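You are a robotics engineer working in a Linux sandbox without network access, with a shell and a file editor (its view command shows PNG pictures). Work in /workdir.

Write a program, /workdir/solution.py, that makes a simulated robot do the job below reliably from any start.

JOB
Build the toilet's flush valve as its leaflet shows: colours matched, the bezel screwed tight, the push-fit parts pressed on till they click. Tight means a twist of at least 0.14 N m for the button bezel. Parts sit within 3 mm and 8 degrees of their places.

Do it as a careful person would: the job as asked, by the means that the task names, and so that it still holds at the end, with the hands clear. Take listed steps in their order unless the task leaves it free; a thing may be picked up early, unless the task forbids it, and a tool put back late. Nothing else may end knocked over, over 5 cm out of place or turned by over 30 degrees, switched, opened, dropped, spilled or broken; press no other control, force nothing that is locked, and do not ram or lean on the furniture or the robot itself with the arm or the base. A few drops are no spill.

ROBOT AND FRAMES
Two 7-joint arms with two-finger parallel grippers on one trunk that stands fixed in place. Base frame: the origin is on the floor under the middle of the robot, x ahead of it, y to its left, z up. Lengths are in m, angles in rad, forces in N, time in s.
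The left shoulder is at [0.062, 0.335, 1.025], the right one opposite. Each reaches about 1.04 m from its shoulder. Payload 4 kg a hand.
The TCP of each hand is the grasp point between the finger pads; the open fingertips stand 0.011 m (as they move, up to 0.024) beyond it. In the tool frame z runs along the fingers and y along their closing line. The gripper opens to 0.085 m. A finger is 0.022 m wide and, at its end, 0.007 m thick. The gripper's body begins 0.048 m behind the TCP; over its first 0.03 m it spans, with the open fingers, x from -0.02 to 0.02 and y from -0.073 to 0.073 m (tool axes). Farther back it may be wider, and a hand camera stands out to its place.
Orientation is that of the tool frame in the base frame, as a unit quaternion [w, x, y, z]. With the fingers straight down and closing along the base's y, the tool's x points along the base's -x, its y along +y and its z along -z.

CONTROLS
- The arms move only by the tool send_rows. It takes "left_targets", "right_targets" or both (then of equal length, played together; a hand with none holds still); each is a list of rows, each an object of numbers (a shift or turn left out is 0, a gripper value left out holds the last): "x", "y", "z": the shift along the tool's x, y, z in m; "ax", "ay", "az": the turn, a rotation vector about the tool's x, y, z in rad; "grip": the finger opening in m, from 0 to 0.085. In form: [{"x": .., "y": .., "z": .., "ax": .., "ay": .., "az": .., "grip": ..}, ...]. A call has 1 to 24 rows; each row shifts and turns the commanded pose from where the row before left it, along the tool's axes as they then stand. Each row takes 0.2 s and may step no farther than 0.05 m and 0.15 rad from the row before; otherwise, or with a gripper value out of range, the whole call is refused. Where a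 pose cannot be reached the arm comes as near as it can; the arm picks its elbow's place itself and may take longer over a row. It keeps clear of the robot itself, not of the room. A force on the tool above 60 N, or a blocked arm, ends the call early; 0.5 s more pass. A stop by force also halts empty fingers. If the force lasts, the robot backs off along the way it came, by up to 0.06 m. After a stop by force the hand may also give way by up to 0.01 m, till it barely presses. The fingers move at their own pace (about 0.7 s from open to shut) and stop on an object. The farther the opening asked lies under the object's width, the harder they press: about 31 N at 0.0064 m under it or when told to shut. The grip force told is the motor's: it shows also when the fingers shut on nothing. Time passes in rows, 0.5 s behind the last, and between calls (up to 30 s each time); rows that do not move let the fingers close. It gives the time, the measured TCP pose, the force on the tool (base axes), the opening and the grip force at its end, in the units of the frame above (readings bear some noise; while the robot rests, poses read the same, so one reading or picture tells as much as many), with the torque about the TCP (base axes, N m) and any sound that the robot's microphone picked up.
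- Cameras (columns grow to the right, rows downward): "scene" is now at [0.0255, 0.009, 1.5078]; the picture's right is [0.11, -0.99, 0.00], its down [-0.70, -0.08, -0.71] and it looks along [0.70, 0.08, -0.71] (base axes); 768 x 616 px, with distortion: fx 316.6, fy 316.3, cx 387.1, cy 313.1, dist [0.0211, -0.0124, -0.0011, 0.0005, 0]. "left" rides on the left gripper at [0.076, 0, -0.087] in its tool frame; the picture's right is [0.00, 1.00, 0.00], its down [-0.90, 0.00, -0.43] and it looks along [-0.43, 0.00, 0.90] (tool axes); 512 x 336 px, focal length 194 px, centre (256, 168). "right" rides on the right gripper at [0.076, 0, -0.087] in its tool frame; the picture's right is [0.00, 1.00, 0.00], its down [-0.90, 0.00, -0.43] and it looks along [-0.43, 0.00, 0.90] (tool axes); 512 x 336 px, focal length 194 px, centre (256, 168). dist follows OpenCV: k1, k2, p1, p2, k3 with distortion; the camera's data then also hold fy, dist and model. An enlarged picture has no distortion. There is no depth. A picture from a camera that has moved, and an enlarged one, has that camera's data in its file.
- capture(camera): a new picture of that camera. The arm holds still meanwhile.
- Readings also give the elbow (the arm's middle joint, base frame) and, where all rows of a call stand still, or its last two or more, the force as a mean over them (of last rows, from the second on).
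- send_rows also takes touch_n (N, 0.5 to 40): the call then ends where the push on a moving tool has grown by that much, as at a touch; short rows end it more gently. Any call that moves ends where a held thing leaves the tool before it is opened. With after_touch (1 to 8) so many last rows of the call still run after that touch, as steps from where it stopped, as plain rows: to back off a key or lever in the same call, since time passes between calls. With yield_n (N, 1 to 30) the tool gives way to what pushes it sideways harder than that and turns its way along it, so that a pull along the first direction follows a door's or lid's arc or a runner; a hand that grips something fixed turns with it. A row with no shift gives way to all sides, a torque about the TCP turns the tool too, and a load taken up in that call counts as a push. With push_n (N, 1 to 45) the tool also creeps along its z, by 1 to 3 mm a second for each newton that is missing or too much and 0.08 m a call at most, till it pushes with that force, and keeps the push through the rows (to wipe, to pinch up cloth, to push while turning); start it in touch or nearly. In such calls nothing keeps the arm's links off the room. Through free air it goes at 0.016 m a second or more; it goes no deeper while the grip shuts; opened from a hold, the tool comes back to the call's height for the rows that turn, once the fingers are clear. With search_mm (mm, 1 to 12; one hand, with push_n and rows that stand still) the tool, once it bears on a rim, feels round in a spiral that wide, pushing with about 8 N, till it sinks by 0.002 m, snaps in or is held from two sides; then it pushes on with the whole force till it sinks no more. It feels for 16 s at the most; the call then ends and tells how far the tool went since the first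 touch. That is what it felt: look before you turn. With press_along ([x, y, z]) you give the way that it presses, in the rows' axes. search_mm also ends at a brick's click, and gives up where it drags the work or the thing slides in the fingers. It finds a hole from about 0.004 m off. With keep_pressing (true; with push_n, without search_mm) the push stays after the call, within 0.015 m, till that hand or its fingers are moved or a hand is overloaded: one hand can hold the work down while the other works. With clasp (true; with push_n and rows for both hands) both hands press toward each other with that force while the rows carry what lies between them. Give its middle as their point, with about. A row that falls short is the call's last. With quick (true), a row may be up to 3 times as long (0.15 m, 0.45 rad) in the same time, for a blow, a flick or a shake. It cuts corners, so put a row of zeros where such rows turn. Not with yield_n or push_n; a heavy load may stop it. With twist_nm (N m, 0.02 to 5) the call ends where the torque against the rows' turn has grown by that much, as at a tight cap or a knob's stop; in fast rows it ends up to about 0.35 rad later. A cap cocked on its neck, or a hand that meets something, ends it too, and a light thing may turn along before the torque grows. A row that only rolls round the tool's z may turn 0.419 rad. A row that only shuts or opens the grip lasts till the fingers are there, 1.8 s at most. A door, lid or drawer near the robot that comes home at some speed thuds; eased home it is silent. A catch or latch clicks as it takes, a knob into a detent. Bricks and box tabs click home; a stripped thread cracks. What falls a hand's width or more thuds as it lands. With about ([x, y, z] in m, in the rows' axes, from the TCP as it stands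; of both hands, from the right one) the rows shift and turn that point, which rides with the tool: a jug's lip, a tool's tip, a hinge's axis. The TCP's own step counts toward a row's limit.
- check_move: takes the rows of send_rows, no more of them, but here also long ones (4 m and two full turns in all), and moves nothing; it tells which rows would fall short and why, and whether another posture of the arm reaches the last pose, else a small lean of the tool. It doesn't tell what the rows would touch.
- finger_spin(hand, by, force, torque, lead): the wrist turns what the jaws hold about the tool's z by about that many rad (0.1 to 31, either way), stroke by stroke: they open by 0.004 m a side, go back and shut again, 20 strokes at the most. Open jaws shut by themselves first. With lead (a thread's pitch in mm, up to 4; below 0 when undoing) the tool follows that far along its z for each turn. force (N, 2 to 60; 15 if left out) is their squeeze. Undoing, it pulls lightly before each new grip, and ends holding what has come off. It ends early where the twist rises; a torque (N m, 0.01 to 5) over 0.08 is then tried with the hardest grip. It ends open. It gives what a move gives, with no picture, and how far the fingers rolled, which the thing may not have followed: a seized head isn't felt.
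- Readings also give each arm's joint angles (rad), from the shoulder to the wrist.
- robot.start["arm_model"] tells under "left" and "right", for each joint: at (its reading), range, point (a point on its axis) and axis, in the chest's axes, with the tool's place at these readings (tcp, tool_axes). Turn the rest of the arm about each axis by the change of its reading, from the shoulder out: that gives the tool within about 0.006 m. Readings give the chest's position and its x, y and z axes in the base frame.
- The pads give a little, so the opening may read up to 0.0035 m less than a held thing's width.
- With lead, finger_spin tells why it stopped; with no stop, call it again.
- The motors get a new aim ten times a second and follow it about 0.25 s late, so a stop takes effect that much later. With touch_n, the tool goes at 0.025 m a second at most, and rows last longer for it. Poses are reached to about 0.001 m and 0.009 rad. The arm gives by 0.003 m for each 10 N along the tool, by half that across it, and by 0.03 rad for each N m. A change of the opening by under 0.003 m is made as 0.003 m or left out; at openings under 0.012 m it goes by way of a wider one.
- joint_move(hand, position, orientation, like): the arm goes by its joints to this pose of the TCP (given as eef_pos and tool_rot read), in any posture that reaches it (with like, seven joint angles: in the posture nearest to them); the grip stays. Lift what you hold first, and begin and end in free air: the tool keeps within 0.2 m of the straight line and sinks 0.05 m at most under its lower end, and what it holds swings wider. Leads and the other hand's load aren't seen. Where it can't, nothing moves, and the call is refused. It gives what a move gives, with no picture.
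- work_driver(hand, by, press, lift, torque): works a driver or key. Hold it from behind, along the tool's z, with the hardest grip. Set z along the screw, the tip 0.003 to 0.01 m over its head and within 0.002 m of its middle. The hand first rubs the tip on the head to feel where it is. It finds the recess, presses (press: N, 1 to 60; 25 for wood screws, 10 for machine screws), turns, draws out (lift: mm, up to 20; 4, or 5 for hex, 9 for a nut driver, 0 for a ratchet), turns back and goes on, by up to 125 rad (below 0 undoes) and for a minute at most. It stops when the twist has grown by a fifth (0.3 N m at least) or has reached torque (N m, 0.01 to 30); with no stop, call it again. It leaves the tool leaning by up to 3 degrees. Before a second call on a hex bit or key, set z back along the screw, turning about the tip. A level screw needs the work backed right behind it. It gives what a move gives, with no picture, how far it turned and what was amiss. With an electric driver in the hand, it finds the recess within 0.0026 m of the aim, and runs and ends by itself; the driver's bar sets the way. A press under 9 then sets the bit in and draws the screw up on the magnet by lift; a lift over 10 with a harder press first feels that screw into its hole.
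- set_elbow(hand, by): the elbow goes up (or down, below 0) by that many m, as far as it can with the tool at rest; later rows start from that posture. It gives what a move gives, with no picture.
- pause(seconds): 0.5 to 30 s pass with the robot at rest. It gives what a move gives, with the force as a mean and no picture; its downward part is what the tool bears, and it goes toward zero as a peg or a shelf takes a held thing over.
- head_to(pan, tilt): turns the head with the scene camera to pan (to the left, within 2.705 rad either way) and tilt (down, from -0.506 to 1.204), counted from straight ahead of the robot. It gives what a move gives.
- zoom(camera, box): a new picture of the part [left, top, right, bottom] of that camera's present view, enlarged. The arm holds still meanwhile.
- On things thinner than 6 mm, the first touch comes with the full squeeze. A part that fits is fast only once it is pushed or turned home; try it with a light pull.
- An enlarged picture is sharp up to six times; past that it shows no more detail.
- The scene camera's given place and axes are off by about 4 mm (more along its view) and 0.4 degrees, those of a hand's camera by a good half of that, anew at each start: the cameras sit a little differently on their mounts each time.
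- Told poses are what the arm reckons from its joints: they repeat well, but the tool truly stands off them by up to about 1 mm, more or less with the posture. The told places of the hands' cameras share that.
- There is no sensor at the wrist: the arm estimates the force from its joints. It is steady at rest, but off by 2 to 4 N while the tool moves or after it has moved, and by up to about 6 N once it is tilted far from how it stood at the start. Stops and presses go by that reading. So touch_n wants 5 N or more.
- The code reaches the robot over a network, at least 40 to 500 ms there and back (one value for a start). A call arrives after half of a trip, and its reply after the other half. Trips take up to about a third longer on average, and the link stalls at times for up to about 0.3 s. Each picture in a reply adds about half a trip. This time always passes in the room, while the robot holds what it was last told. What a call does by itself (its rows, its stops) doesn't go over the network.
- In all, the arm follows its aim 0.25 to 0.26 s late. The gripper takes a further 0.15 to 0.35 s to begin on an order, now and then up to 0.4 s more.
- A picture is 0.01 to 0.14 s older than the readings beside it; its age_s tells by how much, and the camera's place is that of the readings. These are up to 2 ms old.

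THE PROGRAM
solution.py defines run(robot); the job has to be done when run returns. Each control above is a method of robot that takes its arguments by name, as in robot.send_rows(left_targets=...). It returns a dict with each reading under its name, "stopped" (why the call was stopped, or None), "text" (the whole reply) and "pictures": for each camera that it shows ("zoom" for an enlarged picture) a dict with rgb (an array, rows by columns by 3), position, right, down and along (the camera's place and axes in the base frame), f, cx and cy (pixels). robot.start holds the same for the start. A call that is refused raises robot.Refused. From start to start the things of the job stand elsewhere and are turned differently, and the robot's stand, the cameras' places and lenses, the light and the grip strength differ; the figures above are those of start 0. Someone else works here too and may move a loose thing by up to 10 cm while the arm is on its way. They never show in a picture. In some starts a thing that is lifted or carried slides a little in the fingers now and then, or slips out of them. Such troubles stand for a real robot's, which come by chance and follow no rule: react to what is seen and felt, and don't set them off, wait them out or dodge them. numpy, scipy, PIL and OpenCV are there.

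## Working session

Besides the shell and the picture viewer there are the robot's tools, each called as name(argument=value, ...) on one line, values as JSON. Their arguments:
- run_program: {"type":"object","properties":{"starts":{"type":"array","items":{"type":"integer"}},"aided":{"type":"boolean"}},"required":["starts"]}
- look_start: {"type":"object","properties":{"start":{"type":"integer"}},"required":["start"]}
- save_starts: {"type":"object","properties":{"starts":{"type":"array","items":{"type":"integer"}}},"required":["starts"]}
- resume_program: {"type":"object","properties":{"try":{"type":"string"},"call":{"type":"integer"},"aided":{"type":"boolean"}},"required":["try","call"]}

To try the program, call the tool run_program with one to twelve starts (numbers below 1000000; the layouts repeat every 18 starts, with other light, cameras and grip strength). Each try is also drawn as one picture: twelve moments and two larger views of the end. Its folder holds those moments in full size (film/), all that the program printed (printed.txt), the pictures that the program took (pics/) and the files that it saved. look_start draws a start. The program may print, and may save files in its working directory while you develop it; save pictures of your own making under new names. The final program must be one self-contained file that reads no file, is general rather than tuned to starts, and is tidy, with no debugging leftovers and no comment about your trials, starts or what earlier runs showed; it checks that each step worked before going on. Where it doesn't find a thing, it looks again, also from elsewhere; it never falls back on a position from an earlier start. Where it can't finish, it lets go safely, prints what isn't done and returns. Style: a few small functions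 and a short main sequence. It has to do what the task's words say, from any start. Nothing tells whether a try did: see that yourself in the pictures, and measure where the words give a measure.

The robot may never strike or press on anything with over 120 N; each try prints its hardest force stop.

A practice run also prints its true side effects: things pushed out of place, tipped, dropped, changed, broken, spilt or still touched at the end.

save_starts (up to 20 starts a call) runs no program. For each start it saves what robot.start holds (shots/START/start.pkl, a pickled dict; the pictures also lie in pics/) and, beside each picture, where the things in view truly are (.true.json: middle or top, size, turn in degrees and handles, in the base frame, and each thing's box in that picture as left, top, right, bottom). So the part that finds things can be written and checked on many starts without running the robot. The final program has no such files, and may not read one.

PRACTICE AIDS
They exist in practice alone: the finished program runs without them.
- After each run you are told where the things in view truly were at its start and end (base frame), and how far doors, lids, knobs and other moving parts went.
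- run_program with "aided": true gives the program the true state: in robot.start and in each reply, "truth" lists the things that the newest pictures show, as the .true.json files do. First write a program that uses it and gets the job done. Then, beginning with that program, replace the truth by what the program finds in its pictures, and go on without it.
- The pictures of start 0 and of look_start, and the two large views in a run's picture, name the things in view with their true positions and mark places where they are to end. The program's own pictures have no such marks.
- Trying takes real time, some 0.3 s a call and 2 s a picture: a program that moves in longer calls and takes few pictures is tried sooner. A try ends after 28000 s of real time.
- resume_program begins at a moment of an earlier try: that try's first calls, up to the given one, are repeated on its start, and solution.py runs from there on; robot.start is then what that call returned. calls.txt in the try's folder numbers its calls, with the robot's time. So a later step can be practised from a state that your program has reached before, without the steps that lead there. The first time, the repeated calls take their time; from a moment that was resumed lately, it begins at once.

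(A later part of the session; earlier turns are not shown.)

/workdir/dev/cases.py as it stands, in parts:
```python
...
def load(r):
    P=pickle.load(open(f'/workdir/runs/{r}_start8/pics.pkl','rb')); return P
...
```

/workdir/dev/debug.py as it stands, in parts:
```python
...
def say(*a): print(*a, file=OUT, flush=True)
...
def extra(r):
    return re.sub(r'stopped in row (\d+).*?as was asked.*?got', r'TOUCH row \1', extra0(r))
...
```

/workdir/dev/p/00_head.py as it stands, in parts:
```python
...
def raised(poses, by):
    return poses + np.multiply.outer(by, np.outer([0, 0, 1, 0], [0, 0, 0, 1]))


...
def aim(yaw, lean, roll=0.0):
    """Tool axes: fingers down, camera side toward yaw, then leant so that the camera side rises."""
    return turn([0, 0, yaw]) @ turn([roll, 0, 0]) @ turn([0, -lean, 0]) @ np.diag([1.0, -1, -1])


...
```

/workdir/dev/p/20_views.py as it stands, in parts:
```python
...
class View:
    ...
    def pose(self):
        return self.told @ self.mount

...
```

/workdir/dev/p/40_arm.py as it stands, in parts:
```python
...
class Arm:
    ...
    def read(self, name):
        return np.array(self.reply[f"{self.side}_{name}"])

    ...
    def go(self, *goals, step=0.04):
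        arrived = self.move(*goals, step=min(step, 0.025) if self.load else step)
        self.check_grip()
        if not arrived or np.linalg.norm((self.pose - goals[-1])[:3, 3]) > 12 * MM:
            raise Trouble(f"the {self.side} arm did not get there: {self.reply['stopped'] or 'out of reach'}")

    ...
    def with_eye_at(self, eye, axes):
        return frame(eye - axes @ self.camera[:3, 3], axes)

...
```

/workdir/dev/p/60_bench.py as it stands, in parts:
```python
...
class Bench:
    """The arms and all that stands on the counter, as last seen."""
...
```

```bash
cd /workdir; cat dev/mk.py dev/debug.py dev/ed.py dev/lib.py /tmp/lg.sh /tmp/f.py
```

```text
# usage: mk.py [run:call ...] [extra.py ...]  -> dev build, with states for resuming
import sys,glob,pickle,base64,zlib
src=''.join(open(f).read() for f in sorted(glob.glob('/workdir/dev/p/*.py')))+open('/workdir/dev/debug.py').read()
R={}
for a in sys.argv[1:]:
    if ':' in a:
        d,c=a.split(':'); c=int(c); S=pickle.load(open(f'/workdir/runs/{d}/states.pkl','rb'))
        t=float([l for l in open(f'/workdir/runs/{d}/calls.txt') if l.split()[0]==str(c)][0].split()[1])
        import numpy as np
        def plain(x):
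            if isinstance(x,dict): return {k:plain(v) for k,v in x.items()}
            if isinstance(x,(list,tuple)): return [plain(v) for v in x]
            return x.tolist() if isinstance(x,(np.ndarray,np.generic)) else x
        R[t]=(c,plain(S[c]),S['unknown'].tobytes())
src+=f"\nimport base64,zlib\nRESUME.update(pickle.loads(zlib.decompress(base64.b64decode({base64.b64encode(zlib.compress(pickle.dumps(R),9))!r}))))\n"
for a in sys.argv[1:]:
    if a.endswith('.py'): src+='\n'+open(a).read()
open('/workdir/solution.py','w').write(src); compile(src,'s','exec'); print(len(src),list(R))


import pickle, time, sys, traceback
LOG = []; TAG = ['']; TRUTH = {}; B = [None]; OUT = open('log.txt', 'w')
NAMES={'washer':'seal washer','piston':'lift piston','cage':'valve cage','head':'valve head','bezel':'button bezel','blue rod':'blue push rod','green rod':'green push rod','large button':'large flush button','small button':'small flush button','blue float':'blue float','green float':'green float','stop':'float stop','tube':'overflow tube','funnel':'overflow funnel'}
np.set_printoptions(suppress=True, linewidth=200)
def say(*a): print(*a, file=OUT, flush=True)
def caller(depth=2):
    f = sys._getframe(depth); names = []
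    while f and len(names) < 4:
        if f.f_code.co_name not in ('send', '_send', 'follow', '_follow', 'move', 'go', '<genexpr>', '<listcomp>', '<lambda>', 'w', 'zoom', 'look', '__call__'): names.append(f.f_code.co_name)
        f = f.f_back
    return names
_View = View.__init__
def _init(self, picture, mount, hand):
    _View(self, picture, mount, hand)
    if hand is None: return
    f = sys._getframe(1); arm = f.f_locals['self']
    self.index = len(LOG); self.truth = f.f_locals['picture'].get('truth')
    d = dict(picture, tool=hand.pose, hand=arm.side, width=arm.opening, kind=caller(), truth=self.truth, mount=mount.copy(), tag=TAG[0], time=arm.reply['time_s'], fits=[])
    d['rgb'] = cv2.imencode('.jpg', picture['rgb'], [1, 97])[1] if len(LOG) >= 28 else picture['rgb']
    LOG.append(d)
View.__init__ = _init
def extra(r):
    return re.sub(r'stopped in row (\d+).*?as was asked.*?got', r'TOUCH row \1', extra0(r))
def extra0(r):
    return ' | '.join(l for l in r['text'].split('\n') if l and 'joints allow' not in l and not any(l.startswith(a) for a in ('left_', 'right_', 'chest', 'head pan', 'time_s')))
def kind(thing): return next((k for k, v in SHAPES.items() if v is thing.shapes), 'jig' if thing.shapes is JIG else '?')
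def versus(thing, truth):
    k = kind(thing); ts = [t for t in truth or [] if t['name'] == NAMES.get(k, 'flush valve outlet')]
    if not ts: return ''
    h = local(thing.pose, thing.cloud(MM))[:, 2].max(); c = carry(thing.pose, [0, 0, h / 2]); t = min(ts, key=lambda t: np.linalg.norm(c - t['centre']))
    return f"err{((c - t['centre']) * 1e3).round(1)} tilt {np.degrees(tilt(thing.pose)):.1f}/{t['tilt']}" + (f" yaw {np.degrees(heading(thing.pose[:3, 0])):.1f}/{t['yaw']}" if k in ('head', 'jig') else '')
_locate = locate
def locate(guess, views, spans, screens=(), about=None):
    r = _locate(guess, views, spans, screens, about)
    if caller()[0] not in ('find', 'best_fit'): note(guess, r, views, screens, likeness(r, views, screens))
    return r
def note(guess, r, views, screens, l):
    v = views[-1]; LOG[v.index]['fits'].append((kind(r), guess.pose, r.pose, [(kind(s), s.pose) for s in screens]))
    if caller()[1] != 'watch_head' or l < 0.4: say(f"    pic{v.index} {caller()[1]} {kind(r)} like {l:.2f} moved {((r.middle - guess.middle) * 1e3).round(1)} {versus(r, v.truth)}")
_send = Arm.send
def send(self, rows, **k):
    ok = _send(self, rows, **k); N[0] += 1; c = caller(); t = extra(self.reply)
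    if k or not ok or 'heard' in t or c[:2] == ['grip', 'close_on']:
        say(f"    [{CALLS[0]}] t{self.reply['time_s']:.0f} {'<'.join(c[:2])} {k if k and 'press_along' not in k else ''} z{(self.pose[2, 3] - (B[0].floor or 0)) * 1e3:.1f} w{self.opening * 1e3:.1f} f{self.read('ft_force').round(1)} tq{self.read('wrist_torque')[2]:.2f} {t[:260]}")
    return ok
Arm.send = send; N = [0]; CALLS = [0]
_follow = Arm.follow
def follow(self, poses, **k):
    ok = _follow(self, poses, **k); e = (self.pose - poses[-1])[:3, 3] * 1e3
    if ok and 400 > np.linalg.norm(e) > 4 and not k: say('    SHORT', caller()[:2], self.side, e.round(1), self.strain(poses).max().round(2), self.read('joint angles'), extra(self.reply)[:300])
    return ok
Arm.follow = follow
_plan = Bench.plan
def plan(self, step):
    p = _plan(self, step); say(f"  plan {p.cost:.1f} {p.arm.side} aim{aim_angles((self.loose[step].pose @ p.tool)[:3, :3]).round(2)} flaw {p.grasp.flaw:.1f} w{p.grasp.width} {'RELAY' if p.stopover is not None else ''}"); return p
Bench.plan = plan
_slide = slide_on
def slide_on(bench, arm, step, seated):
    say(f"  slide_on seated z{(seated[2, 3] - bench.floor) * 1e3:.1f} aim{aim_angles(seated[:3, :3]).round(2)} mouth {step.mouth}"); _slide(bench, arm, step, seated)
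    say(f"  in: off {((arm.pose - seated)[:3, 3] * 1e3).round(1)}")
_inspect = inspect
def inspect(bench, step):
    r = _inspect(bench, step); say(f"  rise {r * 1e3:.1f}"); return r
_watch = watch_head
def watch_head(bench, arm, turned, free):
    _watch(bench, arm, turned, free); T = {t['name']: t['yaw'] for t in LOG[-1]['truth'] or []}
    say(f"    turn {np.degrees(turned):.0f} {'free' if free else ''} offset {np.degrees(bench.head_offset()):.1f} true {[T.get(n) for n in ('button bezel', 'valve head', 'flush valve outlet')]} f{arm.read('ft_force').round(0)}")
_best = best_fit
def best_fit(guesses, view, spans, screens=(), about=None):
    l, r = _best(guesses, view, spans, screens, about); note(guesses[0], r, [view], screens, l); return l, r
_ti = Trouble.__init__
def _tinit(self, *a): _ti(self, *a); say('  TROUBLE', CALLS[0], caller()[:3], *a)
Trouble.__init__ = _tinit
_stock = Bench.take_stock
def stock(b, views):
    _stock(b, views); truth = [t for v in views for t in v.truth or []]; bad = []
    for s in b.todo:
        if s.name in b.built: continue
        v = versus(b.loose[s], truth) if s in b.loose else 'MISSING'
        if v == 'MISSING' or v and np.abs(np.array(v[4:v.index(']')].split(), float)).max() > 4 or tilt(b.loose[s].pose) > .1: bad.append(f'{s.name} {v}')
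    say('  stock', versus(b.built['jig'], truth), bad); dump(b)
Bench.take_stock = stock
_do = do
def do(bench, step):
    TAG[0] = step.name; B[0] = bench; say(f"== {step.name} call {CALLS[0]} cpu {time.process_time():.0f}"); dump(bench); _do(bench, step)
def dump(b):
    STATES[CALLS[0]] = dict(todo=[STEPS.index(s) for s in b.todo], built={k: (kind(t), t.pose) for k, t in b.built.items()}, loose={STEPS.index(s): t.pose for s, t in b.loose.items()},
        trays=[t.pose for t in b.trays], floor=b.floor, mounts=[a.mount.copy() for a in b.arms])
    STATES['unknown'] = np.uint8(np.minimum(b.unknown * 4, 255))
STATES = {}
_Bench = Bench.__init__
def _binit(self, robot): B[0] = self; self.floor = None; _Bench(self, robot)
Bench.__init__ = _binit
class Counting:
    def __init__(self, robot): self.r = robot
    def __getattr__(self, n):
        a = getattr(self.r, n)
        if n in ('start', 'Refused'): return a
        def w(**k):
            CALLS[0] += 1; r = a(**k)
            if n != 'send_rows' and 'heard' in r['text']: say('    ', n, re.findall('heard:.*', r['text']))
            return r
        return w
RESUME = {}
_acq = Bench.get_acquainted
def acq(b):
    t = b.link.robot.start['time_s']
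    if t < 1: return _acq(b)
    c, s, u = RESUME[min(RESUME, key=lambda k: abs(k - t))]; CALLS[0] += c; A = np.array
    b.todo = [STEPS[i] for i in s['todo']]; b.floor = s['floor']
    b.built = {k: Thing(JIG if n == 'jig' else SHAPES[n], A(p)) for k, (n, p) in s['built'].items()}
    b.loose = {STEPS[i]: Thing(SHAPES[STEPS[i].part], A(p)) for i, p in s['loose'].items()}
    b.trays = [Thing(t, A(p)) for t, p in zip(TRAYS, s['trays'])]
    b.unknown = np.frombuffer(u, np.uint8).reshape(Terrain.SHAPE).astype(np.float32) / 4
    for a, m in zip(b.arms, s['mounts']): a.mount[:] = m
Bench.get_acquainted = acq
_run = run
def _alarm(*a): raise RuntimeError('watchdog')
def run(robot):
    import signal, resource
    resource.setrlimit(resource.RLIMIT_DATA, (1100 << 20, 1100 << 20))
    try: signal.signal(signal.SIGALRM, _alarm); signal.alarm(3600)
    except ValueError: pass
    try: _run(Counting(robot))
    except Exception: traceback.print_exc(file=OUT); print(traceback.format_exc()[-120:])
    OUT.flush(); pickle.dump(LOG, open('pics.pkl', 'wb')); pickle.dump(STATES, open('states.pkl', 'wb')); print('MB', resource.getrusage(0).ru_maxrss >> 10, 'cpu', round(time.process_time()), 'pics', len(LOG), 'last', TAG[0])
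def sub(f,a,b,n=1):
    s=open(f'/workdir/dev/p/{f}').read(); assert a in s,(f,a); open(f'/workdir/dev/p/{f}','w').write(s.replace(a,b,n))
def cut(f,a,b,new):
    """replace from marker a up to (not including) marker b (None: end)"""
    s=open(f'/workdir/dev/p/{f}').read(); i=s.index(a); j=len(s) if b is None else s.index(b,i+1); open(f'/workdir/dev/p/{f}','w').write(s[:i]+new+s[j:])
import glob,pickle,sys,time
exec(''.join(open(f).read() for f in sorted(glob.glob('/workdir/dev/p/*.py'))))
NAMES={'washer':'seal washer','piston':'lift piston','cage':'valve cage','head':'valve head','bezel':'button bezel','blue rod':'blue push rod','green rod':'green push rod','large button':'large flush button','small button':'small flush button','blue float':'blue float','green float':'green float','stop':'float stop','tube':'overflow tube','funnel':'overflow funnel'}
def mkview(p,mount=None):
    if isinstance(p['tool'],tuple): p['tool']=frame(*p['tool'])
    v=View(p,np.eye(4) if mount is None else mount,Thing(hand_blocks(p.get('width',0.085)),p['tool'])); v.rgb=p['rgb']; return v
def draw(v,things,sc=2,screens=(),gamma=0.7,crop=None):
    im=cv2.resize((255*(v.rgb/255.)**gamma).astype(np.uint8),None,fx=sc,fy=sc,interpolation=cv2.INTER_CUBIC)
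    for t in things:
        P,_=t.edges(v.eye,(v.hand,*screens))
        if len(P):
            for u in (v.pixels(P)+0.5)*sc-0.5:
                if np.abs(u).max()<1e4: cv2.circle(im,tuple((u*16).round().astype(int)),int(16*1.1),(255,0,255),-1,cv2.LINE_AA,4)
    if crop is not None:
        c=((v.pixels(things[0].cloud().mean(0))+.5)*sc); im=cv2.getRectSubPix(im,crop,(float(c[0]),float(c[1])))
    return im
def sheet(ims,cols,out='/tmp/a.png'):
    h=max(i.shape[0] for i in ims); w=max(i.shape[1] for i in ims); W=np.zeros((h*((len(ims)+cols-1)//cols),w*cols,3),np.uint8)
    for k,i in enumerate(ims): W[k//cols*h:k//cols*h+i.shape[0],k%cols*w:k%cols*w+i.shape[1]]=i
    cv2.imwrite(out,W[...,::-1])
def label(im,s): cv2.putText(im,s,(3,14),0,0.45,(0,255,255),1,cv2.LINE_AA); return im
def corners(pairs,reach=1.0):
    """pairs: (thing, view); prints per profile corner and side the measured offsets"""
    th0=pairs[0][0]
    for si,sh in enumerate(th0.shapes):
        if not isinstance(sh,Turned): continue
        R=[]
        for th,v in pairs:
            P,A,O,C=v.match(th,reach*MM); L=local(th.pose,P)-sh.at; a=A@th.pose[:3,:3]
            r=np.hypot(L[:,0],L[:,1]); R.append(np.c_[r,L[:,2],(a[:,:2]*L[:,:2]).sum(1)/r,a[:,2],O,C])
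        R=np.concatenate(R); out=[]
        for (r,z),run in zip(sh.start,sh.run):
            m=(np.abs(R[:,0]-r)<1e-6)&(np.abs(R[:,1]-z)<1e-6)
            if m.sum()>5:
                s=robust_step(R[m,2:4]*.003,R[m,4],R[m,5],.3*MM,np.zeros(2))*3
                out.append(f"({r*1e3:.1f},{z*1e3:.1f})->({r*1e3+s[0]:.2f},{z*1e3+s[1]:.2f}) n{m.sum()} c{R[m,5].mean():.2f}")
            d=R[:,:2]-[r,z]; t=d@run/(run@run); m=(t>1e-3)&(t<.999)&(np.abs(d[:,0]*run[1]-d[:,1]*run[0])<1e-9)
            if m.sum()>3: out.append(f"side({r*1e3:.1f},{z*1e3:.1f}) {np.median(R[m,4]*np.sign(R[m,2]))*1e3:+.2f} n{m.sum()} c{R[m,5].mean():.2f}")
        print('  ',sh.colour,sh.at*1e3,' | '.join(out))
np.set_printoptions(suppress=True,linewidth=170)
def loadrun(d):
    P=pickle.load(open(f'/workdir/runs/{d}/pics.pkl','rb')); T={}
    for p in P:
        for t in p.get('truth') or []: T[t['name']+str(t['centre'])]=t
    return P,list(T.values())
def rgbof(p):
    if p['rgb'].ndim<3: p['rgb']=cv2.imdecode(p['rgb'],1)
    return p['rgb']
def pview(p,mount=None): rgbof(p); return mkview(p,p['mount'].copy() if mount is None else mount)
def thing(k,pose): return Thing(JIG if k=='jig' else SHAPES.get(k,[]),pose)
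def states(d): return pickle.load(open(f'/workdir/runs/{d}/states.pkl','rb'))
#!/bin/bash
# lg.sh run from to
sed -n "/$2/,/${3:-XXXX}/p" /workdir/runs/$1/log.txt | grep -v "SHORT ..s[ct]r\|^  File\|^    [a-z~^ ]*[~^]\|^Trace\|grip<close_on\|lower<take.*tq[-0-9.]* $" | sed "s/{'touch_n': \([0-9.]*\)}/T\1/; s/  */ /g; s/like //; s/ tq[-0-9.]*//; s/; the commanded.*//" | cut -c1-${4:-170}
# usage: f.py cols scale run:idx,idx run:idx ...   (suffix r = raw, no overlay)
exec(open('/workdir/dev/lib.py').read())
ims=[]
for a in sys.argv[3:]:
    d,idx=a.split(':'); P,T=loadrun(d)
    for i in idx.split(','):
        raw=i.endswith('r'); i=int(i.rstrip('r')); p=P[i]; v=pview(p); sc=float(sys.argv[2])
        im=cv2.resize((255*(v.rgb/255.)**0.7).astype(np.uint8),None,fx=sc,fy=sc,interpolation=cv2.INTER_CUBIC)
        for k,g,r,scr in ([] if raw else p['fits']):
            if k=='?': continue
            Pt,_=thing(k,r).edges(v.eye,(v.hand,*[thing(*s) for s in scr if s[0]!='?']))
            for u in (v.pixels(Pt)+0.5)*sc-0.5 if len(Pt) else []:
                if np.abs(u).max()<1e4: cv2.circle(im,tuple((u*16).round().astype(int)),int(16*1.0),(255,0,255),-1,cv2.LINE_AA,4)
        ims.append(label(im,f"{d[:3]}/{d[9:]} {i} {p['tag']} {p['kind'][0]}"))
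sheet(ims,int(sys.argv[1]))
```

```bash
cd /workdir; ls runs | tail -12; /tmp/lg.sh 030_start14 "== head" "XXXX" 230 | head -50; echo; /tmp/lg.sh 030_start8 "== funnel" "XXXX" 200 | head -50
```

```text
026_start14
026_start8
027_start8
028_start14
029_start1
029_start14
029_start3
029_start8
030_start1
030_start14
030_start3
030_start8
== head call 207 cpu 90
 plan 2.8 left aim[ 1.32 0.6 -0. ] flaw 1.2 w0.057 
 pic48 look_over head 0.75 moved [ 0.8 -0.9 0. ] err[ 2.3 -2.1 -0.3] tilt 0.0/0 yaw -95.7/-96.0
 plan 2.8 left aim[ 1.3 0.6 -0. ] flaw 1.8 w0.057 
 pic49 look_over head 0.75 moved [ 0.1 -0.1 0. ] err[ 2.4 -2.2 -0.3] tilt 0.0/0 yaw -95.7/-96.0
 pic50 see_load head 0.60 moved [ 0.2 -1.5 -0. ] err[ 0.1 -1.3 0.7] tilt 0.6/0 yaw 132.1/132.0
 pic50 see_jig jig 0.46 moved [ 0.8 -1.2 0. ] err[ 0.5 -2.3 0.1] tilt 0.0/0 yaw 126.6/127.0
 pic51 see_load head 0.59 moved [-0.2 0. 0.1] err[ 0.7 -1.6 0.5] tilt 0.3/1 yaw 132.5/132.0
 pic51 line_up cage 0.49 moved [-0. -0.3 0. ] err[ 0.5 -2.6 -0.3] tilt 0.0/0
 slide_on seated z156.9 aim[-0.99 0.59 -0. ] mouth 8
 [232] t439 lower<slide_on T6.0 z164.0 w58.0 f[-0.2 0.1 -0.7] TOUCH row 4
 [233] t446 feel<slide_on z159.6 w58.0 f[-1.3 0.7 1.1] the left tool went since the first touch: [-0.0027, 0.0009, 0.0002] | stopped in row 4 (left hand): it sank and bears again, or is held from two sides
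 [235] t448 lower<slide_on T6.0 z163.6 w58.0 f[-1.2 0.8 -0.3] TOUCH row 4
 TROUBLE 235 ['slide_on', 'slide_on', 'put'] it does not enter
 TROUBLE 236 ['best_spin', 'set_down', 'put_back'] it sits badly in the fingers
 TROUBLE 237 ['best_spin', 'set_down', 'put_back'] it sits badly in the fingers
 TROUBLE 238 ['best_spin', 'set_down', 'put_back'] it sits badly in the fingers
 TROUBLE 239 ['best_spin', 'set_down', 'put_back'] it sits badly in the fingers
 TROUBLE 240 ['best_spin', 'set_down', 'put_back'] it sits badly in the fingers
 TROUBLE 240 ['persist', 'run', 'run'] too many tries
 try: _run(Counting(robot))
 persist(bench, bench.todo[0])
 raise Trouble("too many tries")
<run_path>.Trouble: too many tries

== funnel call 724 cpu 175
 plan 0.3 right aim[-0.7 0.45 0. ] flaw 0.0 w0.042 
 pic148 look_over funnel 0.88 moved [ 0.1 -0. 0. ] err[ 0.5 0.7 -0.7] tilt 0.0/0
 plan 0.3 right aim[-0.52 0.45 0. ] flaw 0.0 w0.042 
 pic149 look_over funnel 0.87 moved [0.1 0.2 0. ] err[ 0.6 0.9 -0.7] tilt 0.0/0
 pic150 see_load funnel 0.76 moved [ 0.6 0.9 -0.1] err[ 0.9 0.5 -1. ] tilt 1.1/1
 pic150 see_jig jig 0.52 moved [-0. -0.4 -0. ] err[ 0.4 0.1 -0.2] tilt 0.0/0 yaw -87.1/-87.0
 pic151 see_load funnel 0.77 moved [-0.3 0.2 0.1] err[ 0.7 1.5 -0.6] tilt 0.4/0
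 pic151 line_up tube 0.69 moved [-0. 0.8 -0. ] err[ 0.4 1. -1.2] tilt 0.0/0
 slide_on seated z159.2 aim[ 0.4 0.44 -0.01] mouth 10
 [748] t1195 lower<slide_on T6.0 z158.7 w42.0 f[-0.2 -1.7 1.7] 
 in: off [ 0.1 -0.1 -0.5]
 [749] t1197 press<put T14 z158.5 w42.0 f[-0.3 -1.3 0. ] TOUCH row 8
 pic152 see_jig jig 0.30 moved [ 4.4 -5.6 -0. ] err[ 4.9 -5.5 -0.2] tilt 0.0/0 yaw -86.8/-87.0
 pic153 inspect funnel 0.20 moved [-0.5 0.5 6.8] err[ 4.9 -4. 7.1] tilt 0.5/0
 TROUBLE 756 ['inspect', 'inspect', 'do'] it is not on the jig
 pic172 see_jig jig 0.20 moved [ 1.9 -2.8 -0. ] err[ 3. -3.2 -0.2] tilt 0.0/0 yaw -87.2/-87.0
 TROUBLE 821 ['see_jig', 'inspect', 'inspect'] the jig is not where it was seen
 stock err[ 1.1 -0.5 -0.2] tilt 0.0/0 yaw -87.6/-87.0 ['funnel MISSING']
== funnel call 821 cpu 226
 TROUBLE 821 ['plan', 'plan', 'take'] it is nowhere to be seen
 pic191 see_jig jig 0.58 moved [-2.1 0.7 0. ] err[-0.1 0.3 -0.2] tilt 0.0/0 yaw -86.9/-87.0
 pic192 inspect funnel 0.70 moved [ 0.3 -0.5 0.6] err[0.4 0.7 0.8] tilt 0.1/0
 rise 0.6
 stock err[-0.1 0.3 -0.2] tilt 0.0/0 yaw -86.9/-87.0 []
== funnel call 888 cpu 255
 pic193 see_jig jig 0.53 moved [0.2 0.2 0. ] err[ 0.1 0.4 -0.2] tilt 0.0/0 yaw -86.9/-87.0
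 pic194 inspect funnel 0.69 moved [ 0.2 -0.5 0.5] err[0.5 0.9 0.8] tilt 0.1/0
 rise 0.5
 [897] t1450 lower<press_on_top T6.0 z176.4 w32.3 f[ 0.9 -0.4 3.1] TOUCH row 8
 [898] t1452 press<press_on_top T19.599999999999998 z175.6 w28.4 f[ 0.8 -0.1 2.8] heard: snap | TOUCH row 11
 pic195 see_jig jig 0.57 moved [ 0.3 -0.2 0. ] err[ 0.3 0.2 -0.2] tilt 0.0/0 yaw -87.1/-87.0
 pic196 inspect funnel 0.82 moved [-0.3 -1. -0.8] err[-0. 0.2 0.4] tilt 0.2/0
 rise -0.8
```

```bash
cd /workdir; /tmp/lg.sh 030_start1 "== cage" "XXXX" 200 | head -30; echo; /tmp/lg.sh 030_start3 "== blue rod" "XXXX" 260 | head -30; grep -n SHORT runs/030_*/log.txt | cut -c1-220 | head -20
```

```text
== cage call 161 cpu 76
 plan 0.1 left aim[-0.52 0.15 0. ] flaw 0.0 w0.057 
 pic40 look_over cage 0.63 moved [-0.1 -0.3 0. ] err[ 0.3 -2.1 -0.1] tilt 0.0/0
 plan 0.1 left aim[-0.52 0.15 0. ] flaw 0.0 w0.057 
 pic41 look_over cage 0.02 moved [-2.5 -6.4 0. ] err[34.8 75.5 -0.1] tilt 0.0/0
 TROUBLE 169 ['look_over', 'take', 'fetch'] it is not where it was seen
 TROUBLE 231 ['find_standing', 'find_jig_again', 'look_again'] the jig and the trays are not all to be seen
 TROUBLE 293 ['find_standing', 'find_jig_again', 'look_again'] the jig and the trays are not all to be seen
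 TROUBLE 355 ['find_standing', 'find_jig_again', 'look_again'] the jig and the trays are not all to be seen
 TROUBLE 417 ['find_standing', 'find_jig_again', 'look_again'] the jig and the trays are not all to be seen
 TROUBLE 479 ['find_standing', 'find_jig_again', 'look_again'] the jig and the trays are not all to be seen
 TROUBLE 479 ['persist', 'run', 'run'] too many tries
 try: _run(Counting(robot))
 persist(bench, bench.todo[0])
 raise Trouble("too many tries")
<run_path>.Trouble: too many tries

== blue rod call 447 cpu 111
 plan 0.1 right aim[ 1.4 0.3 -0. ] flaw 0.0 w0.012 
 SHORT ['cross', 'travel'] right [-37.9 64.5 217.4] 0.92 [-3.067 -0.67 -2.073 0.71 -0.955 2.054 1.758] right hand out of reach, approached as far as the arm can: row 11 (row 11: joint 1, 6 at its end (1 is at the shoulder); short by 0.011 m and 0.017 rad)
 TROUBLE 448 ['cross', 'travel', 'look_over'] the right arm did not get there: out of reach
 pic113 see_jig jig 0.57 moved [ 0.1 -0.6 -0. ] err[-0.6 -1.8 -0.1] tilt 0.0/0 yaw -87.6/-87.0
 pic114 inspect blue rod 0.08 moved [-0.1 -0.1 3.5] err[ 18.7 370.3 126.9] tilt 0.2/0
 TROUBLE 515 ['inspect', 'inspect', 'look_again'] it is not on the jig
 stock err[-0.6 -1.8 -0.1] tilt 0.0/0 yaw -87.6/-87.0 []
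== blue rod call 515 cpu 147
 plan 0.1 right aim[ 1.4 0.3 -0. ] flaw 0.0 w0.012 
 SHORT ['cross', 'travel'] right [-33.2 59.4 213. ] 0.92 [-3.058 -0.684 -2.004 0.74 -1.018 2.049 1.74 ] right hand out of reach, approached as far as the arm can: row 13 (row 13: joint 1, 6 at its end (1 is at the shoulder); short by 0.011 m and 0.035 rad)
 TROUBLE 516 ['cross', 'travel', 'look_over'] the right arm did not get there: out of reach
 pic133 see_jig jig 0.52 moved [ 0.1 -0.4 -0. ] err[-0.7 -1.8 -0.1] tilt 0.0/0 yaw -87.6/-87.0
 pic134 inspect blue rod 0.10 moved [-0. -0.1 6.9] err[ 18.8 370.2 130.3] tilt 0.1/0
 TROUBLE 583 ['inspect', 'inspect', 'look_again'] it is not on the jig
 stock err[-0.7 -1.8 -0.1] tilt 0.0/0 yaw -87.6/-87.0 []
== blue rod call 583 cpu 183
 plan 0.1 right aim[ 1.4 0.3 -0. ] flaw 0.0 w0.012 
 SHORT ['cross', 'travel'] right [-34.1 62.7 215.7] 0.92 [-3.049 -0.684 -1.991 0.73 -1.025 2.056 1.726] right hand out of reach, approached as far as the arm can: row 13 (row 13: joint 1, 6 at its end (1 is at the shoulder); short by 0.012 m and 0.035 rad)
 TROUBLE 584 ['cross', 'travel', 'look_over'] the right arm did not get there: out of reach
 pic153 see_jig jig 0.51 moved [ 0.4 -0.8 -0. ] err[-0.6 -1.9 -0.1] tilt 0.0/0 yaw -87.6/-87.0
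 pic154 inspect blue rod 0.08 moved [0. 0. 3.5] err[ 18.9 370.3 126.9] tilt 0.2/0
 TROUBLE 651 ['inspect', 'inspect', 'look_again'] it is not on the jig
 stock err[-0.6 -1.9 -0.1] tilt 0.0/0 yaw -87.6/-87.0 []
== blue rod call 651 cpu 220
 plan 0.1 right aim[ 1.4 0.3 -0. ] flaw 0.0 w0.012 
 SHORT ['cross', 'travel'] right [-33.7 61.3 214.2] 0.92 [-3.061 -0.682 -2.016 0.731 -1.012 2.051 1.73 ] right hand out of reach, approached as far as the arm can: row 13 (row 13: joint 1, 6 at its end (1 is at the shoulder); short by 0.012 m and 0.035 rad)
 TROUBLE 652 ['cross', 'travel', 'look_over'] the right arm did not get there: out of reach
 pic173 see_jig jig 0.54 moved [ 0.2 -0.5 -0. ] err[-0.6 -1.7 -0.1] tilt 0.0/0 yaw -87.6/-87.0
 pic174 inspect blue rod 0.08 moved [ 0. -0. 3.4] err[ 18.9 370.4 126.8] tilt 0.2/0
runs/030_start3/log.txt:100:    SHORT ['screw', 'do'] right [650.6 -59.  976.3] 1.94 [-2.402 -0.97  -1.826  1.014 -1.234  1.649  1.419] 
runs/030_start3/log.txt:101:    SHORT ['stroke', 'screw'] right [651.  -59.3 973.2] 2.88 [-2.131 -1.122 -1.478  1.019 -1.14   1.576 -0.253] 
runs/030_start3/log.txt:103:    SHORT ['screw', 'do'] right [-1.9  0.7 -4.1] 0.01 [-2.409 -0.962 -1.864  1.025 -1.211  1.635  1.426] 
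runs/030_start3/log.txt:104:    SHORT ['screw', 'do'] right [650.4 -60.1 976. ] 1.94 [-2.409 -0.958 -1.857  1.014 -1.206  1.635  1.419] 
runs/030_start3/log.txt:105:    SHORT ['stroke', 'screw'] right [649.7 -59.  973.2] 2.88 [-2.131 -1.112 -1.499  1.019 -1.122  1.567 -0.255] 
runs/030_start3/log.txt:107:    SHORT ['screw', 'do'] right [650.7 -59.6 976.2] 1.94 [-2.414 -0.946 -1.885  1.019 -1.19   1.62   1.426] 
runs/030_start3/log.txt:109:    SHORT ['stroke', 'screw'] right [650.3 -59.5 973.1] 2.88 [-2.129 -1.103 -1.517  1.026 -1.108  1.552 -0.253] heard: pop
runs/030_start3/log.txt:112:    SHORT ['screw', 'do'] right [650.3 -60.5 975.1] 1.94 [-2.419 -0.942 -1.904  1.012 -1.171  1.614  1.415] 
runs/030_start3/log.txt:113:    SHORT ['stroke', 'screw'] right [650.1 -59.7 972. ] 2.88 [-2.133 -1.098 -1.531  1.021 -1.096  1.55  -0.258] 
runs/030_start3/log.txt:115:    SHORT ['screw', 'do'] right [650.7 -59.3 976.1] 1.94 [-2.419 -0.934 -1.92   1.019 -1.162  1.6    1.417] 
runs/030_start3/log.txt:116:    SHORT ['stroke', 'screw'] right [650.7 -59.9 973. ] 2.88 [-2.126 -1.094 -1.536  1.026 -1.086  1.536 -0.264] 
runs/030_start3/log.txt:118:    SHORT ['screw', 'do'] right [-2.1  0.1 -3.7] 0.0 [-2.421 -0.93  -1.934  1.035 -1.154  1.593  1.424] 
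runs/030_start3/log.txt:119:    SHORT ['screw', 'do'] right [650.4 -60.2 975.7] 1.94 [-2.428 -0.932 -1.932  1.009 -1.15   1.606  1.407] 
runs/030_start3/log.txt:120:    SHORT ['stroke', 'screw'] right [650.  -59.4 972.5] 2.88 [-2.133 -1.089 -1.546  1.023 -1.082  1.541 -0.265] 
runs/030_start3/log.txt:122:    SHORT ['screw', 'do'] right [650.3 -60.5 976.6] 1.94 [-2.428 -0.927 -1.941  1.011 -1.141  1.599  1.41 ] 
runs/030_start3/log.txt:123:    SHORT ['stroke', 'screw'] right [649.7 -59.6 973.3] 2.88 [-2.131 -1.086 -1.553  1.023 -1.073  1.536 -0.258] 
runs/030_start3/log.txt:125:    SHORT ['screw', 'do'] right [-1.4 -1.4 -4.2] 0.0 [-2.426 -0.927 -1.95   1.031 -1.14   1.587  1.414] 
runs/030_start3/log.txt:126:    SHORT ['screw', 'do'] right [650.3 -59.7 977.2] 1.94 [-2.421 -0.922 -1.943  1.021 -1.136  1.587  1.407] 
runs/030_start3/log.txt:127:    SHORT ['stroke', 'screw'] right [650.3 -59.9 974.1] 2.88 [-2.133 -1.084 -1.557  1.019 -1.068  1.536 -0.265] 
runs/030_start3/log.txt:129:    SHORT ['screw', 'do'] right [650.5 -60.1 974.9] 1.94 [-2.433 -0.929 -1.953  1.    -1.131  1.599  1.391] 
```

```bash
cd /workdir; python - <<'E'
import pickle,numpy as np
np.set_printoptions(suppress=True,precision=3,linewidth=160)
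s=pickle.load(open('shots/0/start.pkl','rb'))
for side in ('left','right'):
    m=s['arm_model'][side]
    print(side, type(m), m.keys() if isinstance(m,dict) else '')
    for k,v in m.items():
        if isinstance(v,list) and isinstance(v[0],dict):
            for j in v: print('  ',j)
        else: print('  ',k,v)
E
head -3 runs/030_start3/calls.txt | cut -c1-300; ls runs/030_start3
```

```text
left <class 'dict'> dict_keys(['at', 'range', 'point', 'axis', 'slides', 'tcp', 'tool_axes'])
   at [0.47264, 0.16092, -0.21049, 1.35036, 0.03543, 1.63485, 2.46266]
   range [[-3.05433, 3.05433], [-2.19911, 2.19911], [-3.05433, 3.05433], [0.03491, 2.53073], [-3.05433, 3.05433], [-2.04204, 2.04204], [-3.05433, 3.05433]]
   point [[0.06, 0.33, -0.1284], [0.0624, 0.3348, 0.0], [0.0954, 0.3251, 0.2077], [0.1214, 0.3048, 0.4155], [0.2793, 0.1693, 0.4288], [0.3615, 0.1028, 0.4355], [0.3615, 0.1031, 0.2681]]
   axis [[0.0, 0.0, -1.0], [0.4553, 0.8903, 0.0], [0.1427, -0.073, 0.9871], [0.6288, 0.7768, -0.0335], [0.777, -0.6263, 0.0628], [0.6275, 0.7786, 0.0018], [0.0002, 0.0022, -1.0]]
   slides [False, False, False, False, False, False, False]
   tcp [0.3615, 0.1034, 0.126]
   tool_axes [[-1.0, -0.0006, -0.0002], [-0.0006, 1.0, 0.0022], [0.0002, 0.0022, -1.0]]
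right <class 'dict'> dict_keys(['at', 'range', 'point', 'axis', 'slides', 'tcp', 'tool_axes'])
   at [-0.4962, 0.36442, -1.20759, 1.51355, 0.34016, 1.49714, 2.42828]
   range [[-3.05433, 3.05433], [-2.19911, 2.19911], [-3.05433, 3.05433], [0.03491, 2.53073], [-3.05433, 3.05433], [-2.04204, 2.04204], [-3.05433, 3.05433]]
   point [[0.06, -0.33, -0.1284], [0.0574, -0.3347, 0.0], [0.1203, -0.376, 0.1966], [0.1825, -0.4071, 0.3953], [0.3357, -0.2663, 0.3822], [0.4154, -0.197, 0.3745], [0.4154, -0.1967, 0.207]]
   axis [[0.0, 0.0, 1.0], [0.4761, 0.8794, 0.0], [-0.3134, 0.1697, -0.9343], [-0.5989, 0.7282, 0.3331], [-0.7537, -0.6532, 0.0729], [-0.6549, 0.7557, 0.0004], [-0.0003, -0.0008, 1.0]]
   slides [False, False, False, False, False, False, False]
   tcp [0.4154, -0.1966, 0.065]
   tool_axes [[-1.0, -0.0007, -0.0003], [-0.0007, 1.0, 0.0008], [0.0003, 0.0008, -1.0]]
1 1.1 s pause
2 1.1 s capture
3 2.2 s pause
calls.txt
film
film.png
log.txt
pics
pics.pkl
printed.txt
solution.py
states.pkl
```

```bash
cd /workdir; cat > dev/exp2.py <<'E'

def _run(robot):
    bench = Bench(robot)
    for arm in bench.arms:
        arm.go(raised(arm.pose, max(1.17 - arm.pose[2, 3], 0)))
    for arm in bench.arms[::-1]:
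        arm.go(arm.with_eye_at([0.44, 0.33 * arm.sign, 1.28], aim(0, 0.5)))
    for arm in bench.arms:
        arm.go(arm.rest); say(arm.side, 'rest', arm.pose[:3, 3].round(3), arm.read('joint angles'), arm.read('elbow'))
        arm.reply = bench.link('set_elbow', hand=arm.side, by=0.3); say(' elbow', arm.read('joint angles'), arm.read('elbow'), extra(arm.reply))
        home = arm.read('joint angles')
        s = -1 if arm.side == 'right' else 1
        for like in ([3.07 * s, -0.67, 2.07 * s, *home[3:]], home, [-2.4 * s, -0.97, -1.8 * s, *home[3:]], home, [1.5, .3, 1.5, *home[3:]], home, [1.5, -.3, -1.5, *home[3:]], home):
            try:
                t = arm.reply['time_s']
                arm.reply = bench.link('joint_move', hand=arm.side, position=arm.read('eef_pos').tolist(), orientation=arm.read('tool_rot').tolist(), like=list(map(float, like)))
                say('  jm', np.round(like, 2), arm.read('joint angles'), arm.read('elbow'), round(arm.reply['time_s'] - t, 1), extra(arm.reply))
            except Trouble: pass
E
python dev/mk.py dev/exp2.py; for r in 030_start8 030_start3 026_start8 026_start14; do echo $r; /tmp/lg.sh $r "== head" "== bezel" 200 | grep -v "look_over\|plan"; done
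```

```text
85846 []
030_start8
== head call 203 cpu 89
 pic50 see_load head 0.55 moved [ 0.8 0.2 -0.3] err[ 1.2 0.4 -0.4] tilt 1.7/0 yaw -81.6/-81.0
 pic50 see_jig jig 0.52 moved [ 0.1 0.1 -0. ] err[ 1. 0.2 -0.2] tilt 0.0/0 yaw -87.1/-87.0
 pic51 see_load head 0.54 moved [-0.2 -0.1 0.1] err[ 0.5 0.4 -0.3] tilt 0.1/2 yaw -80.9/-81.0
 pic51 line_up cage 0.73 moved [-0.2 0.3 -0. ] err[ 0.9 0.5 -0.7] tilt 0.0/0
 slide_on seated z155.2 aim[ 0.86 0.27 -0.01] mouth 8
 [227] t396 lower<slide_on T6.0 z156.9 w57.5 f[0.3 0.7 6.2] 
 in: off [0.1 0.4 1.7]
 [228] t398 press<put T14 z155.9 w57.5 f[0.6 0.1 2.9] TOUCH row 7
 pic52 see_jig jig 0.69 moved [-0.3 0.2 -0. ] err[ 0.7 0.4 -0.2] tilt 0.0/0 yaw -86.9/-87.0
 pic53 inspect head 0.62 moved [-0.3 0.2 2.5] err[0.2 1. 0.8] tilt 0.9/0 yaw -80.9/-81.0
 rise 2.5
 [239] t415 lower<press_on_top T6.0 z183.6 w0.0 f[-1.1 1.7 5.4] 
 [240] t418 press<press_on_top T25.2 z182.5 w0.0 f[-0.4 1.7 3.7] heard: snap | TOUCH row 12
 pic54 see_jig jig 0.63 moved [ 0.1 -0.3 -0. ] err[ 0.8 0.2 -0.2] tilt 0.0/0 yaw -86.9/-87.0
 pic55 inspect head 0.70 moved [ 0.2 -0. 0.3] err[ 0.9 0.4 -0.4] tilt 0.8/0 yaw -81.3/-81.0
 rise 0.3
== bezel call 246 cpu 98
030_start3
== head call 206 cpu 90
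 pic50 see_load head 0.61 moved [-0.2 0.7 -0.1] err[-0.4 -0.5 -0.5] tilt 0.5/0 yaw -81.6/-81.0
 pic50 see_jig jig 0.33 moved [-0.5 -0.7 -0. ] err[-0. -1.7 -0.1] tilt 0.0/0 yaw -87.4/-87.0
 pic51 see_load head 0.62 moved [-0.2 0.1 0.1] err[-0.4 -0.9 -0.7] tilt 0.2/1 yaw -80.9/-81.0
 pic51 line_up cage 0.41 moved [0.1 0.8 0. ] err[ 0. -0.8 -0.6] tilt 0.0/0
 slide_on seated z156.1 aim[ 1.02 0.59 -0. ] mouth 8
 [230] t399 lower<slide_on T6.0 z157.3 w57.5 f[0. 0.5 3.3] 
 in: off [0. 0.3 1.2]
 [231] t401 press<put T14 z157.3 w57.5 f[0.6 0.9 1.2] TOUCH row 8
 pic52 see_jig jig 0.50 moved [ 0.5 0.2 -0. ] err[ 0.5 -1.5 -0.1] tilt 0.0/0 yaw -87.7/-87.0
 pic53 inspect head 0.68 moved [-0.3 0.4 0.6] err[ 0.2 -0.2 -0.9] tilt 0.6/0 yaw -81.3/-81.0
 rise 0.6
 [242] t416 lower<press_on_top T6.0 z183.4 w0.0 f[ 0.6 -0.8 0.7] TOUCH row 7
 [243] t419 press<press_on_top T25.2 z182.5 w0.0 f[ 1.1 -0.6 0.9] heard: snap | TOUCH row 12
 pic54 see_jig jig 0.55 moved [-0.1 0.1 -0. ] err[ 0.4 -1.4 -0.1] tilt 0.0/0 yaw -87.5/-87.0
 pic55 inspect head 0.74 moved [-0.1 -0.3 -0.2] err[ 0.4 -0.8 -0.8] tilt 0.4/0 yaw -81.2/-81.0
 rise -0.2
== bezel call 249 cpu 99
026_start8
== head call 202 cpu 89
 pic50 see_load head 0.59 moved [ 0.3 0.3 -0.7] err[ 0.6 0.5 -1.2] tilt 2.1/0 yaw -87.1/-87.0
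 pic50 see_jig jig 0.52 moved [-0. -0. -0.] err[ 0.7 0.1 -0.2] tilt 0.0/0 yaw -87.1/-87.0
 pic51 see_load head 0.56 moved [-0. 0. 0.4] err[ 0.6 -0.3 -0.4] tilt 0.0/2 yaw -87.4/-87.0
 pic51 line_up cage 0.67 moved [ 0.1 -0. -0. ] err[ 1. 0.3 -0.1] tilt 0.0/0
 slide_on seated z156.5 aim[ 0.77 0.27 -0.01] mouth 8
 [225] t382 lower<slide_on T6.0 z157.8 w57.5 f[-0.4 0.1 5.4] 
 in: off [0.1 0. 1.3]
 [226] t384 press<put T14 z157.5 w57.5 f[-2.1 1. 2.3] TOUCH row 7
 pic52 see_jig jig 0.68 moved [0.3 0.2 0. ] err[ 1. 0.3 -0.2] tilt 0.0/0 yaw -86.9/-87.0
 pic53 inspect head 0.58 moved [ 0.2 -0.4 1. ] err[ 0.5 0.1 -0.1] tilt 0.0/0 yaw -86.8/-87.0
 pic53 inspect head 0.67 moved [-0.3 -0. -2.4] err[-0.1 0.5 0.5] tilt 1.3/0 yaw -86.2/-87.0
 rise 1.0
 [237] t400 lower<press_on_top T6.0 z183.7 w0.0 f[-0.9 1. 2.1] TOUCH row 7
 [238] t403 press<press_on_top T25.2 z182.6 w0.0 f[1.4 0.9 4. ] heard: snap | TOUCH row 13
 pic54 see_jig jig 0.58 moved [-0.2 -0.2 -0. ] err[ 0.8 0.1 -0.2] tilt 0.0/0 yaw -86.9/-87.0
 pic55 inspect head 0.74 moved [-0.3 -0. -0.1] err[ 0.8 0.2 -0.2] tilt 0.0/0 yaw -86.8/-87.0
 pic55 inspect head 0.75 moved [-0.1 -0.3 -3.5] err[ 1.1 -0.1 0.3] tilt 0.8/0 yaw -86.7/-87.0
 rise -0.1
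== bezel call 244 cpu 97
026_start14
== head call 205 cpu 91
 pic50 see_load head 0.63 moved [-0.3 -1.2 -0.1] err[ 0.4 0.1 -0. ] tilt 0.7/1 yaw 126.7/126.0
 pic50 see_jig jig 0.49 moved [-0.6 0.1 -0. ] err[-0.6 -0.7 0.1] tilt 0.0/0 yaw 127.0/127.0
 pic51 see_load head 0.69 moved [-0.2 -0.1 0.3] err[ 0.2 -0.2 -0.3] tilt 0.3/1 yaw 126.9/127.0
 pic51 line_up cage 0.50 moved [ 0.3 -0.4 0. ] err[-0.4 -0.8 0.1] tilt 0.0/0
 slide_on seated z156.1 aim[-0.92 0.58 -0. ] mouth 8
 [230] t412 lower<slide_on T6.0 z157.4 w56.7 f[-0.7 -0.3 4.6] 
 in: off [-0. -0.2 1.2]
 [231] t414 press<put T14 z157.4 w56.7 f[-0.4 0.5 2.8] TOUCH row 9
 pic52 see_jig jig 0.54 moved [ 0.1 0.2 -0. ] err[-0.5 -0.5 0.1] tilt 0.0/0 yaw 126.9/127.0
 pic53 inspect head 0.64 moved [ 0.4 -0.3 1.1] err[0.1 0.2 0.3] tilt 0.0/0 yaw 127.0/127.0
 pic53 inspect head 0.71 moved [ 0.1 0.3 -2. ] err[-0.3 0.8 1.1] tilt 0.9/0 yaw 126.9/127.0
 rise 1.1
 [243] t438 lower<press_on_top T6.0 z184.2 w0.0 f[0.5 0. 3.6] TOUCH row 8
 [244] t441 press<press_on_top T25.2 z183.0 w0.0 f[0.4 0.9 4.2] heard: snap | TOUCH row 13
 pic54 see_jig jig 0.64 moved [ 0.5 -0.7 -0. ] err[ 0. -1.1 0.1] tilt 0.0/0 yaw 126.5/127.0
 pic55 inspect head 0.69 moved [-0.3 0.2 0.2] err[-0.1 -1. 0.3] tilt 0.0/0 yaw 126.5/126.0
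 pic55 inspect head 0.73 moved [-0.5 -0.2 -3.5] err[-0.3 -1.4 0.6] tilt 1.2/0 yaw 126.0/126.0
 rise 0.2
== bezel call 250 cpu 100
```

run_program(starts=[3], aided=true)

```text
start 3: the program ran to its end; ended at 86 s after 30 calls; force stops 0; side effects: none; picture: runs/031_start3/film.png
truly, at the start (base frame, m): flush valve outlet middle [0.65, -0.058, 0.876], turned -87.0 degrees; seal washer middle [0.553, 0.17, 0.843], turned -90.0 degrees; lift piston middle [0.637, 0.218, 0.873], turned 93.0 degrees; blue float middle [0.64, -0.374, 0.854], turned -19.0 degrees; blue push rod middle [0.632, -0.42, 0.852], turned 150.0 degrees; green float middle [0.609, -0.3, 0.847], turned -90.0 degrees; green push rod middle [0.526, -0.326, 0.852], turned 154.0 degrees; valve cage middle [0.654, 0.341, 0.882], turned -90.0 degrees; valve head middle [0.552, 0.34, 0.849], turned -90.0 degrees; button bezel middle [0.552, 0.255, 0.841], turned -90.0 degrees; overflow tube middle [0.631, 0.152, 0.879], turned -178.0 degrees; overflow funnel middle [0.59, -0.231, 0.846], turned 173.0 degrees; float stop middle [0.658, -0.243, 0.834], turned -137.0 degrees; float stop middle [0.545, -0.388, 0.838], turned 22.0 degrees; large flush button middle [0.614, -0.494, 0.842], turned 31.0 degrees; small flush button middle [0.701, -0.464, 0.842], turned 86.0 degrees
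truly, at the end (base frame, m): flush valve outlet middle [0.65, -0.058, 0.876], turned -87.0 degrees; seal washer middle [0.553, 0.17, 0.843], turned -90.0 degrees; lift piston middle [0.637, 0.218, 0.873], turned 93.0 degrees; blue float middle [0.64, -0.374, 0.854], turned -19.0 degrees; blue push rod middle [0.632, -0.42, 0.852], turned 150.0 degrees; green float middle [0.609, -0.3, 0.847], turned -90.0 degrees; green push rod middle [0.526, -0.326, 0.852], turned 154.0 degrees; valve cage middle [0.654, 0.341, 0.882], turned -90.0 degrees; valve head middle [0.552, 0.34, 0.849], turned -90.0 degrees; button bezel middle [0.552, 0.255, 0.841], turned -90.0 degrees; overflow tube middle [0.631, 0.152, 0.879], turned -178.0 degrees; overflow funnel middle [0.59, -0.231, 0.846], turned 173.0 degrees; float stop middle [0.658, -0.243, 0.834], turned -137.0 degrees; float stop middle [0.545, -0.388, 0.838], turned 22.0 degrees; large flush button middle [0.614, -0.494, 0.842], turned 31.0 degrees; small flush button middle [0.701, -0.464, 0.842], turned 86.0 degrees
MB 92 cpu 0 pics 0 last
```

```bash
cd /workdir; cut -c1-330 runs/031_start3/log.txt; OMP_NUM_THREADS=1 python /tmp/f.py 2 1.5 030_start14:51 030_start8:152,172,191
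```

```text
left rest [0.335 0.419 1.168] [-0.225 -0.408  0.202  1.885 -0.133  1.199  0.452] [-0.1029  0.298   1.4119]
 elbow [-0.225 -0.407  0.201  1.885 -0.131  1.199  0.449] [-0.102   0.2979  1.412 ] left hand out of reach, approached as far as the arm can: row 1
  jm [ 3.07 -0.67  2.07  1.88 -0.13  1.2   0.45] [ 1.168 -0.768  0.529  1.894  0.67   1.503 -0.593] [-0.0481  0.599   1.3299] 4.3 
  jm [-0.22 -0.41  0.2   1.88 -0.13  1.2   0.45] [-0.215 -0.407  0.208  1.885 -0.127  1.201  0.442] [-0.103   0.2999  1.412 ] 4.2 
  jm [-2.4  -0.97 -1.8   1.88 -0.13  1.2   0.45] [-1.101 -0.405 -0.241  1.874 -0.478  1.339  0.895] [-0.0211  0.184   1.4109] 3.0 
  jm [-0.22 -0.41  0.2   1.88 -0.13  1.2   0.45] [-0.215 -0.407  0.204  1.885 -0.124  1.201  0.435] [-0.103   0.2998  1.412 ] 3.0 
  jm [ 1.5   0.3   1.5   1.88 -0.13  1.2   0.45] [ 0.799 -0.625  0.536  1.894  0.45   1.312 -0.284] [-0.1051  0.509   1.3681] 3.3 
  jm [-0.22 -0.41  0.2   1.88 -0.13  1.2   0.45] [-0.215 -0.405  0.199  1.883 -0.12   1.199  0.438] [-0.1019  0.2998  1.4121] 3.3 
  jm [ 1.5  -0.3  -1.5   1.88 -0.13  1.2   0.45] [-0.215 -0.407  0.201  1.883 -0.12   1.199  0.438] [-0.1032  0.3     1.4121] 0.7 
  jm [-0.22 -0.41  0.2   1.88 -0.13  1.2   0.45] [-0.215 -0.407  0.201  1.883 -0.12   1.199  0.438] [-0.1032  0.3     1.4121] 0.8 
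right rest [ 0.335 -0.42   1.166] [-1.461 -0.443 -0.389  1.874 -0.616  1.45   1.094] [ 0.0341 -0.1489  1.4039]
 elbow [-1.253 -0.415 -0.305  1.876 -0.541  1.381  0.984] [ 0.0012 -0.169   1.409 ] right hand out of reach, approached as far as the arm can: row 1
  jm [-3.07 -0.67 -2.07  1.88 -0.54  1.38  0.98] [-2.492  0.552 -2.525  1.868  0.325  1.229 -0.051] [-0.124  -0.448   1.3851] 6.3 
  jm [-1.25 -0.42 -0.3   1.88 -0.54  1.38  0.98] [-1.185 -0.398 -0.269  1.874 -0.522  1.37   0.963] [-0.0069 -0.1801  1.4121] 6.5 
  jm [ 2.4  -0.97  1.8   1.88 -0.54  1.38  0.98] [ 1.002 -0.712  0.56   1.894  0.564  1.398 -0.428] [-0.0821 -0.5629  1.346 ] 6.2 
  jm [-1.25 -0.42 -0.3   1.88 -0.54  1.38  0.98] [-1.168 -0.393 -0.262  1.873 -0.511  1.367  0.956] [-0.0091 -0.1831  1.4132] 6.2 
  jm [ 1.5   0.3   1.5   1.88 -0.54  1.38  0.98] [ 0.501 -0.538  0.513  1.892  0.237  1.225  0.007] [-0.124 -0.438  1.388] 5.0 
  jm [-1.25 -0.42 -0.3   1.88 -0.54  1.38  0.98] [-1.166 -0.391 -0.26   1.868 -0.51   1.372  0.953] [-0.009  -0.1839  1.413 ] 4.9 
  jm [ 1.5  -0.3  -1.5   1.88 -0.54  1.38  0.98] [-0.257 -0.393  0.218  1.88  -0.173  1.22   0.513] [-0.0958 -0.295   1.414 ] 3.1 
  jm [-1.25 -0.42 -0.3   1.88 -0.54  1.38  0.98] [-1.157 -0.384 -0.262  1.859 -0.499  1.375  0.941] [-0.009  -0.1871  1.4139] 3.0 
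```

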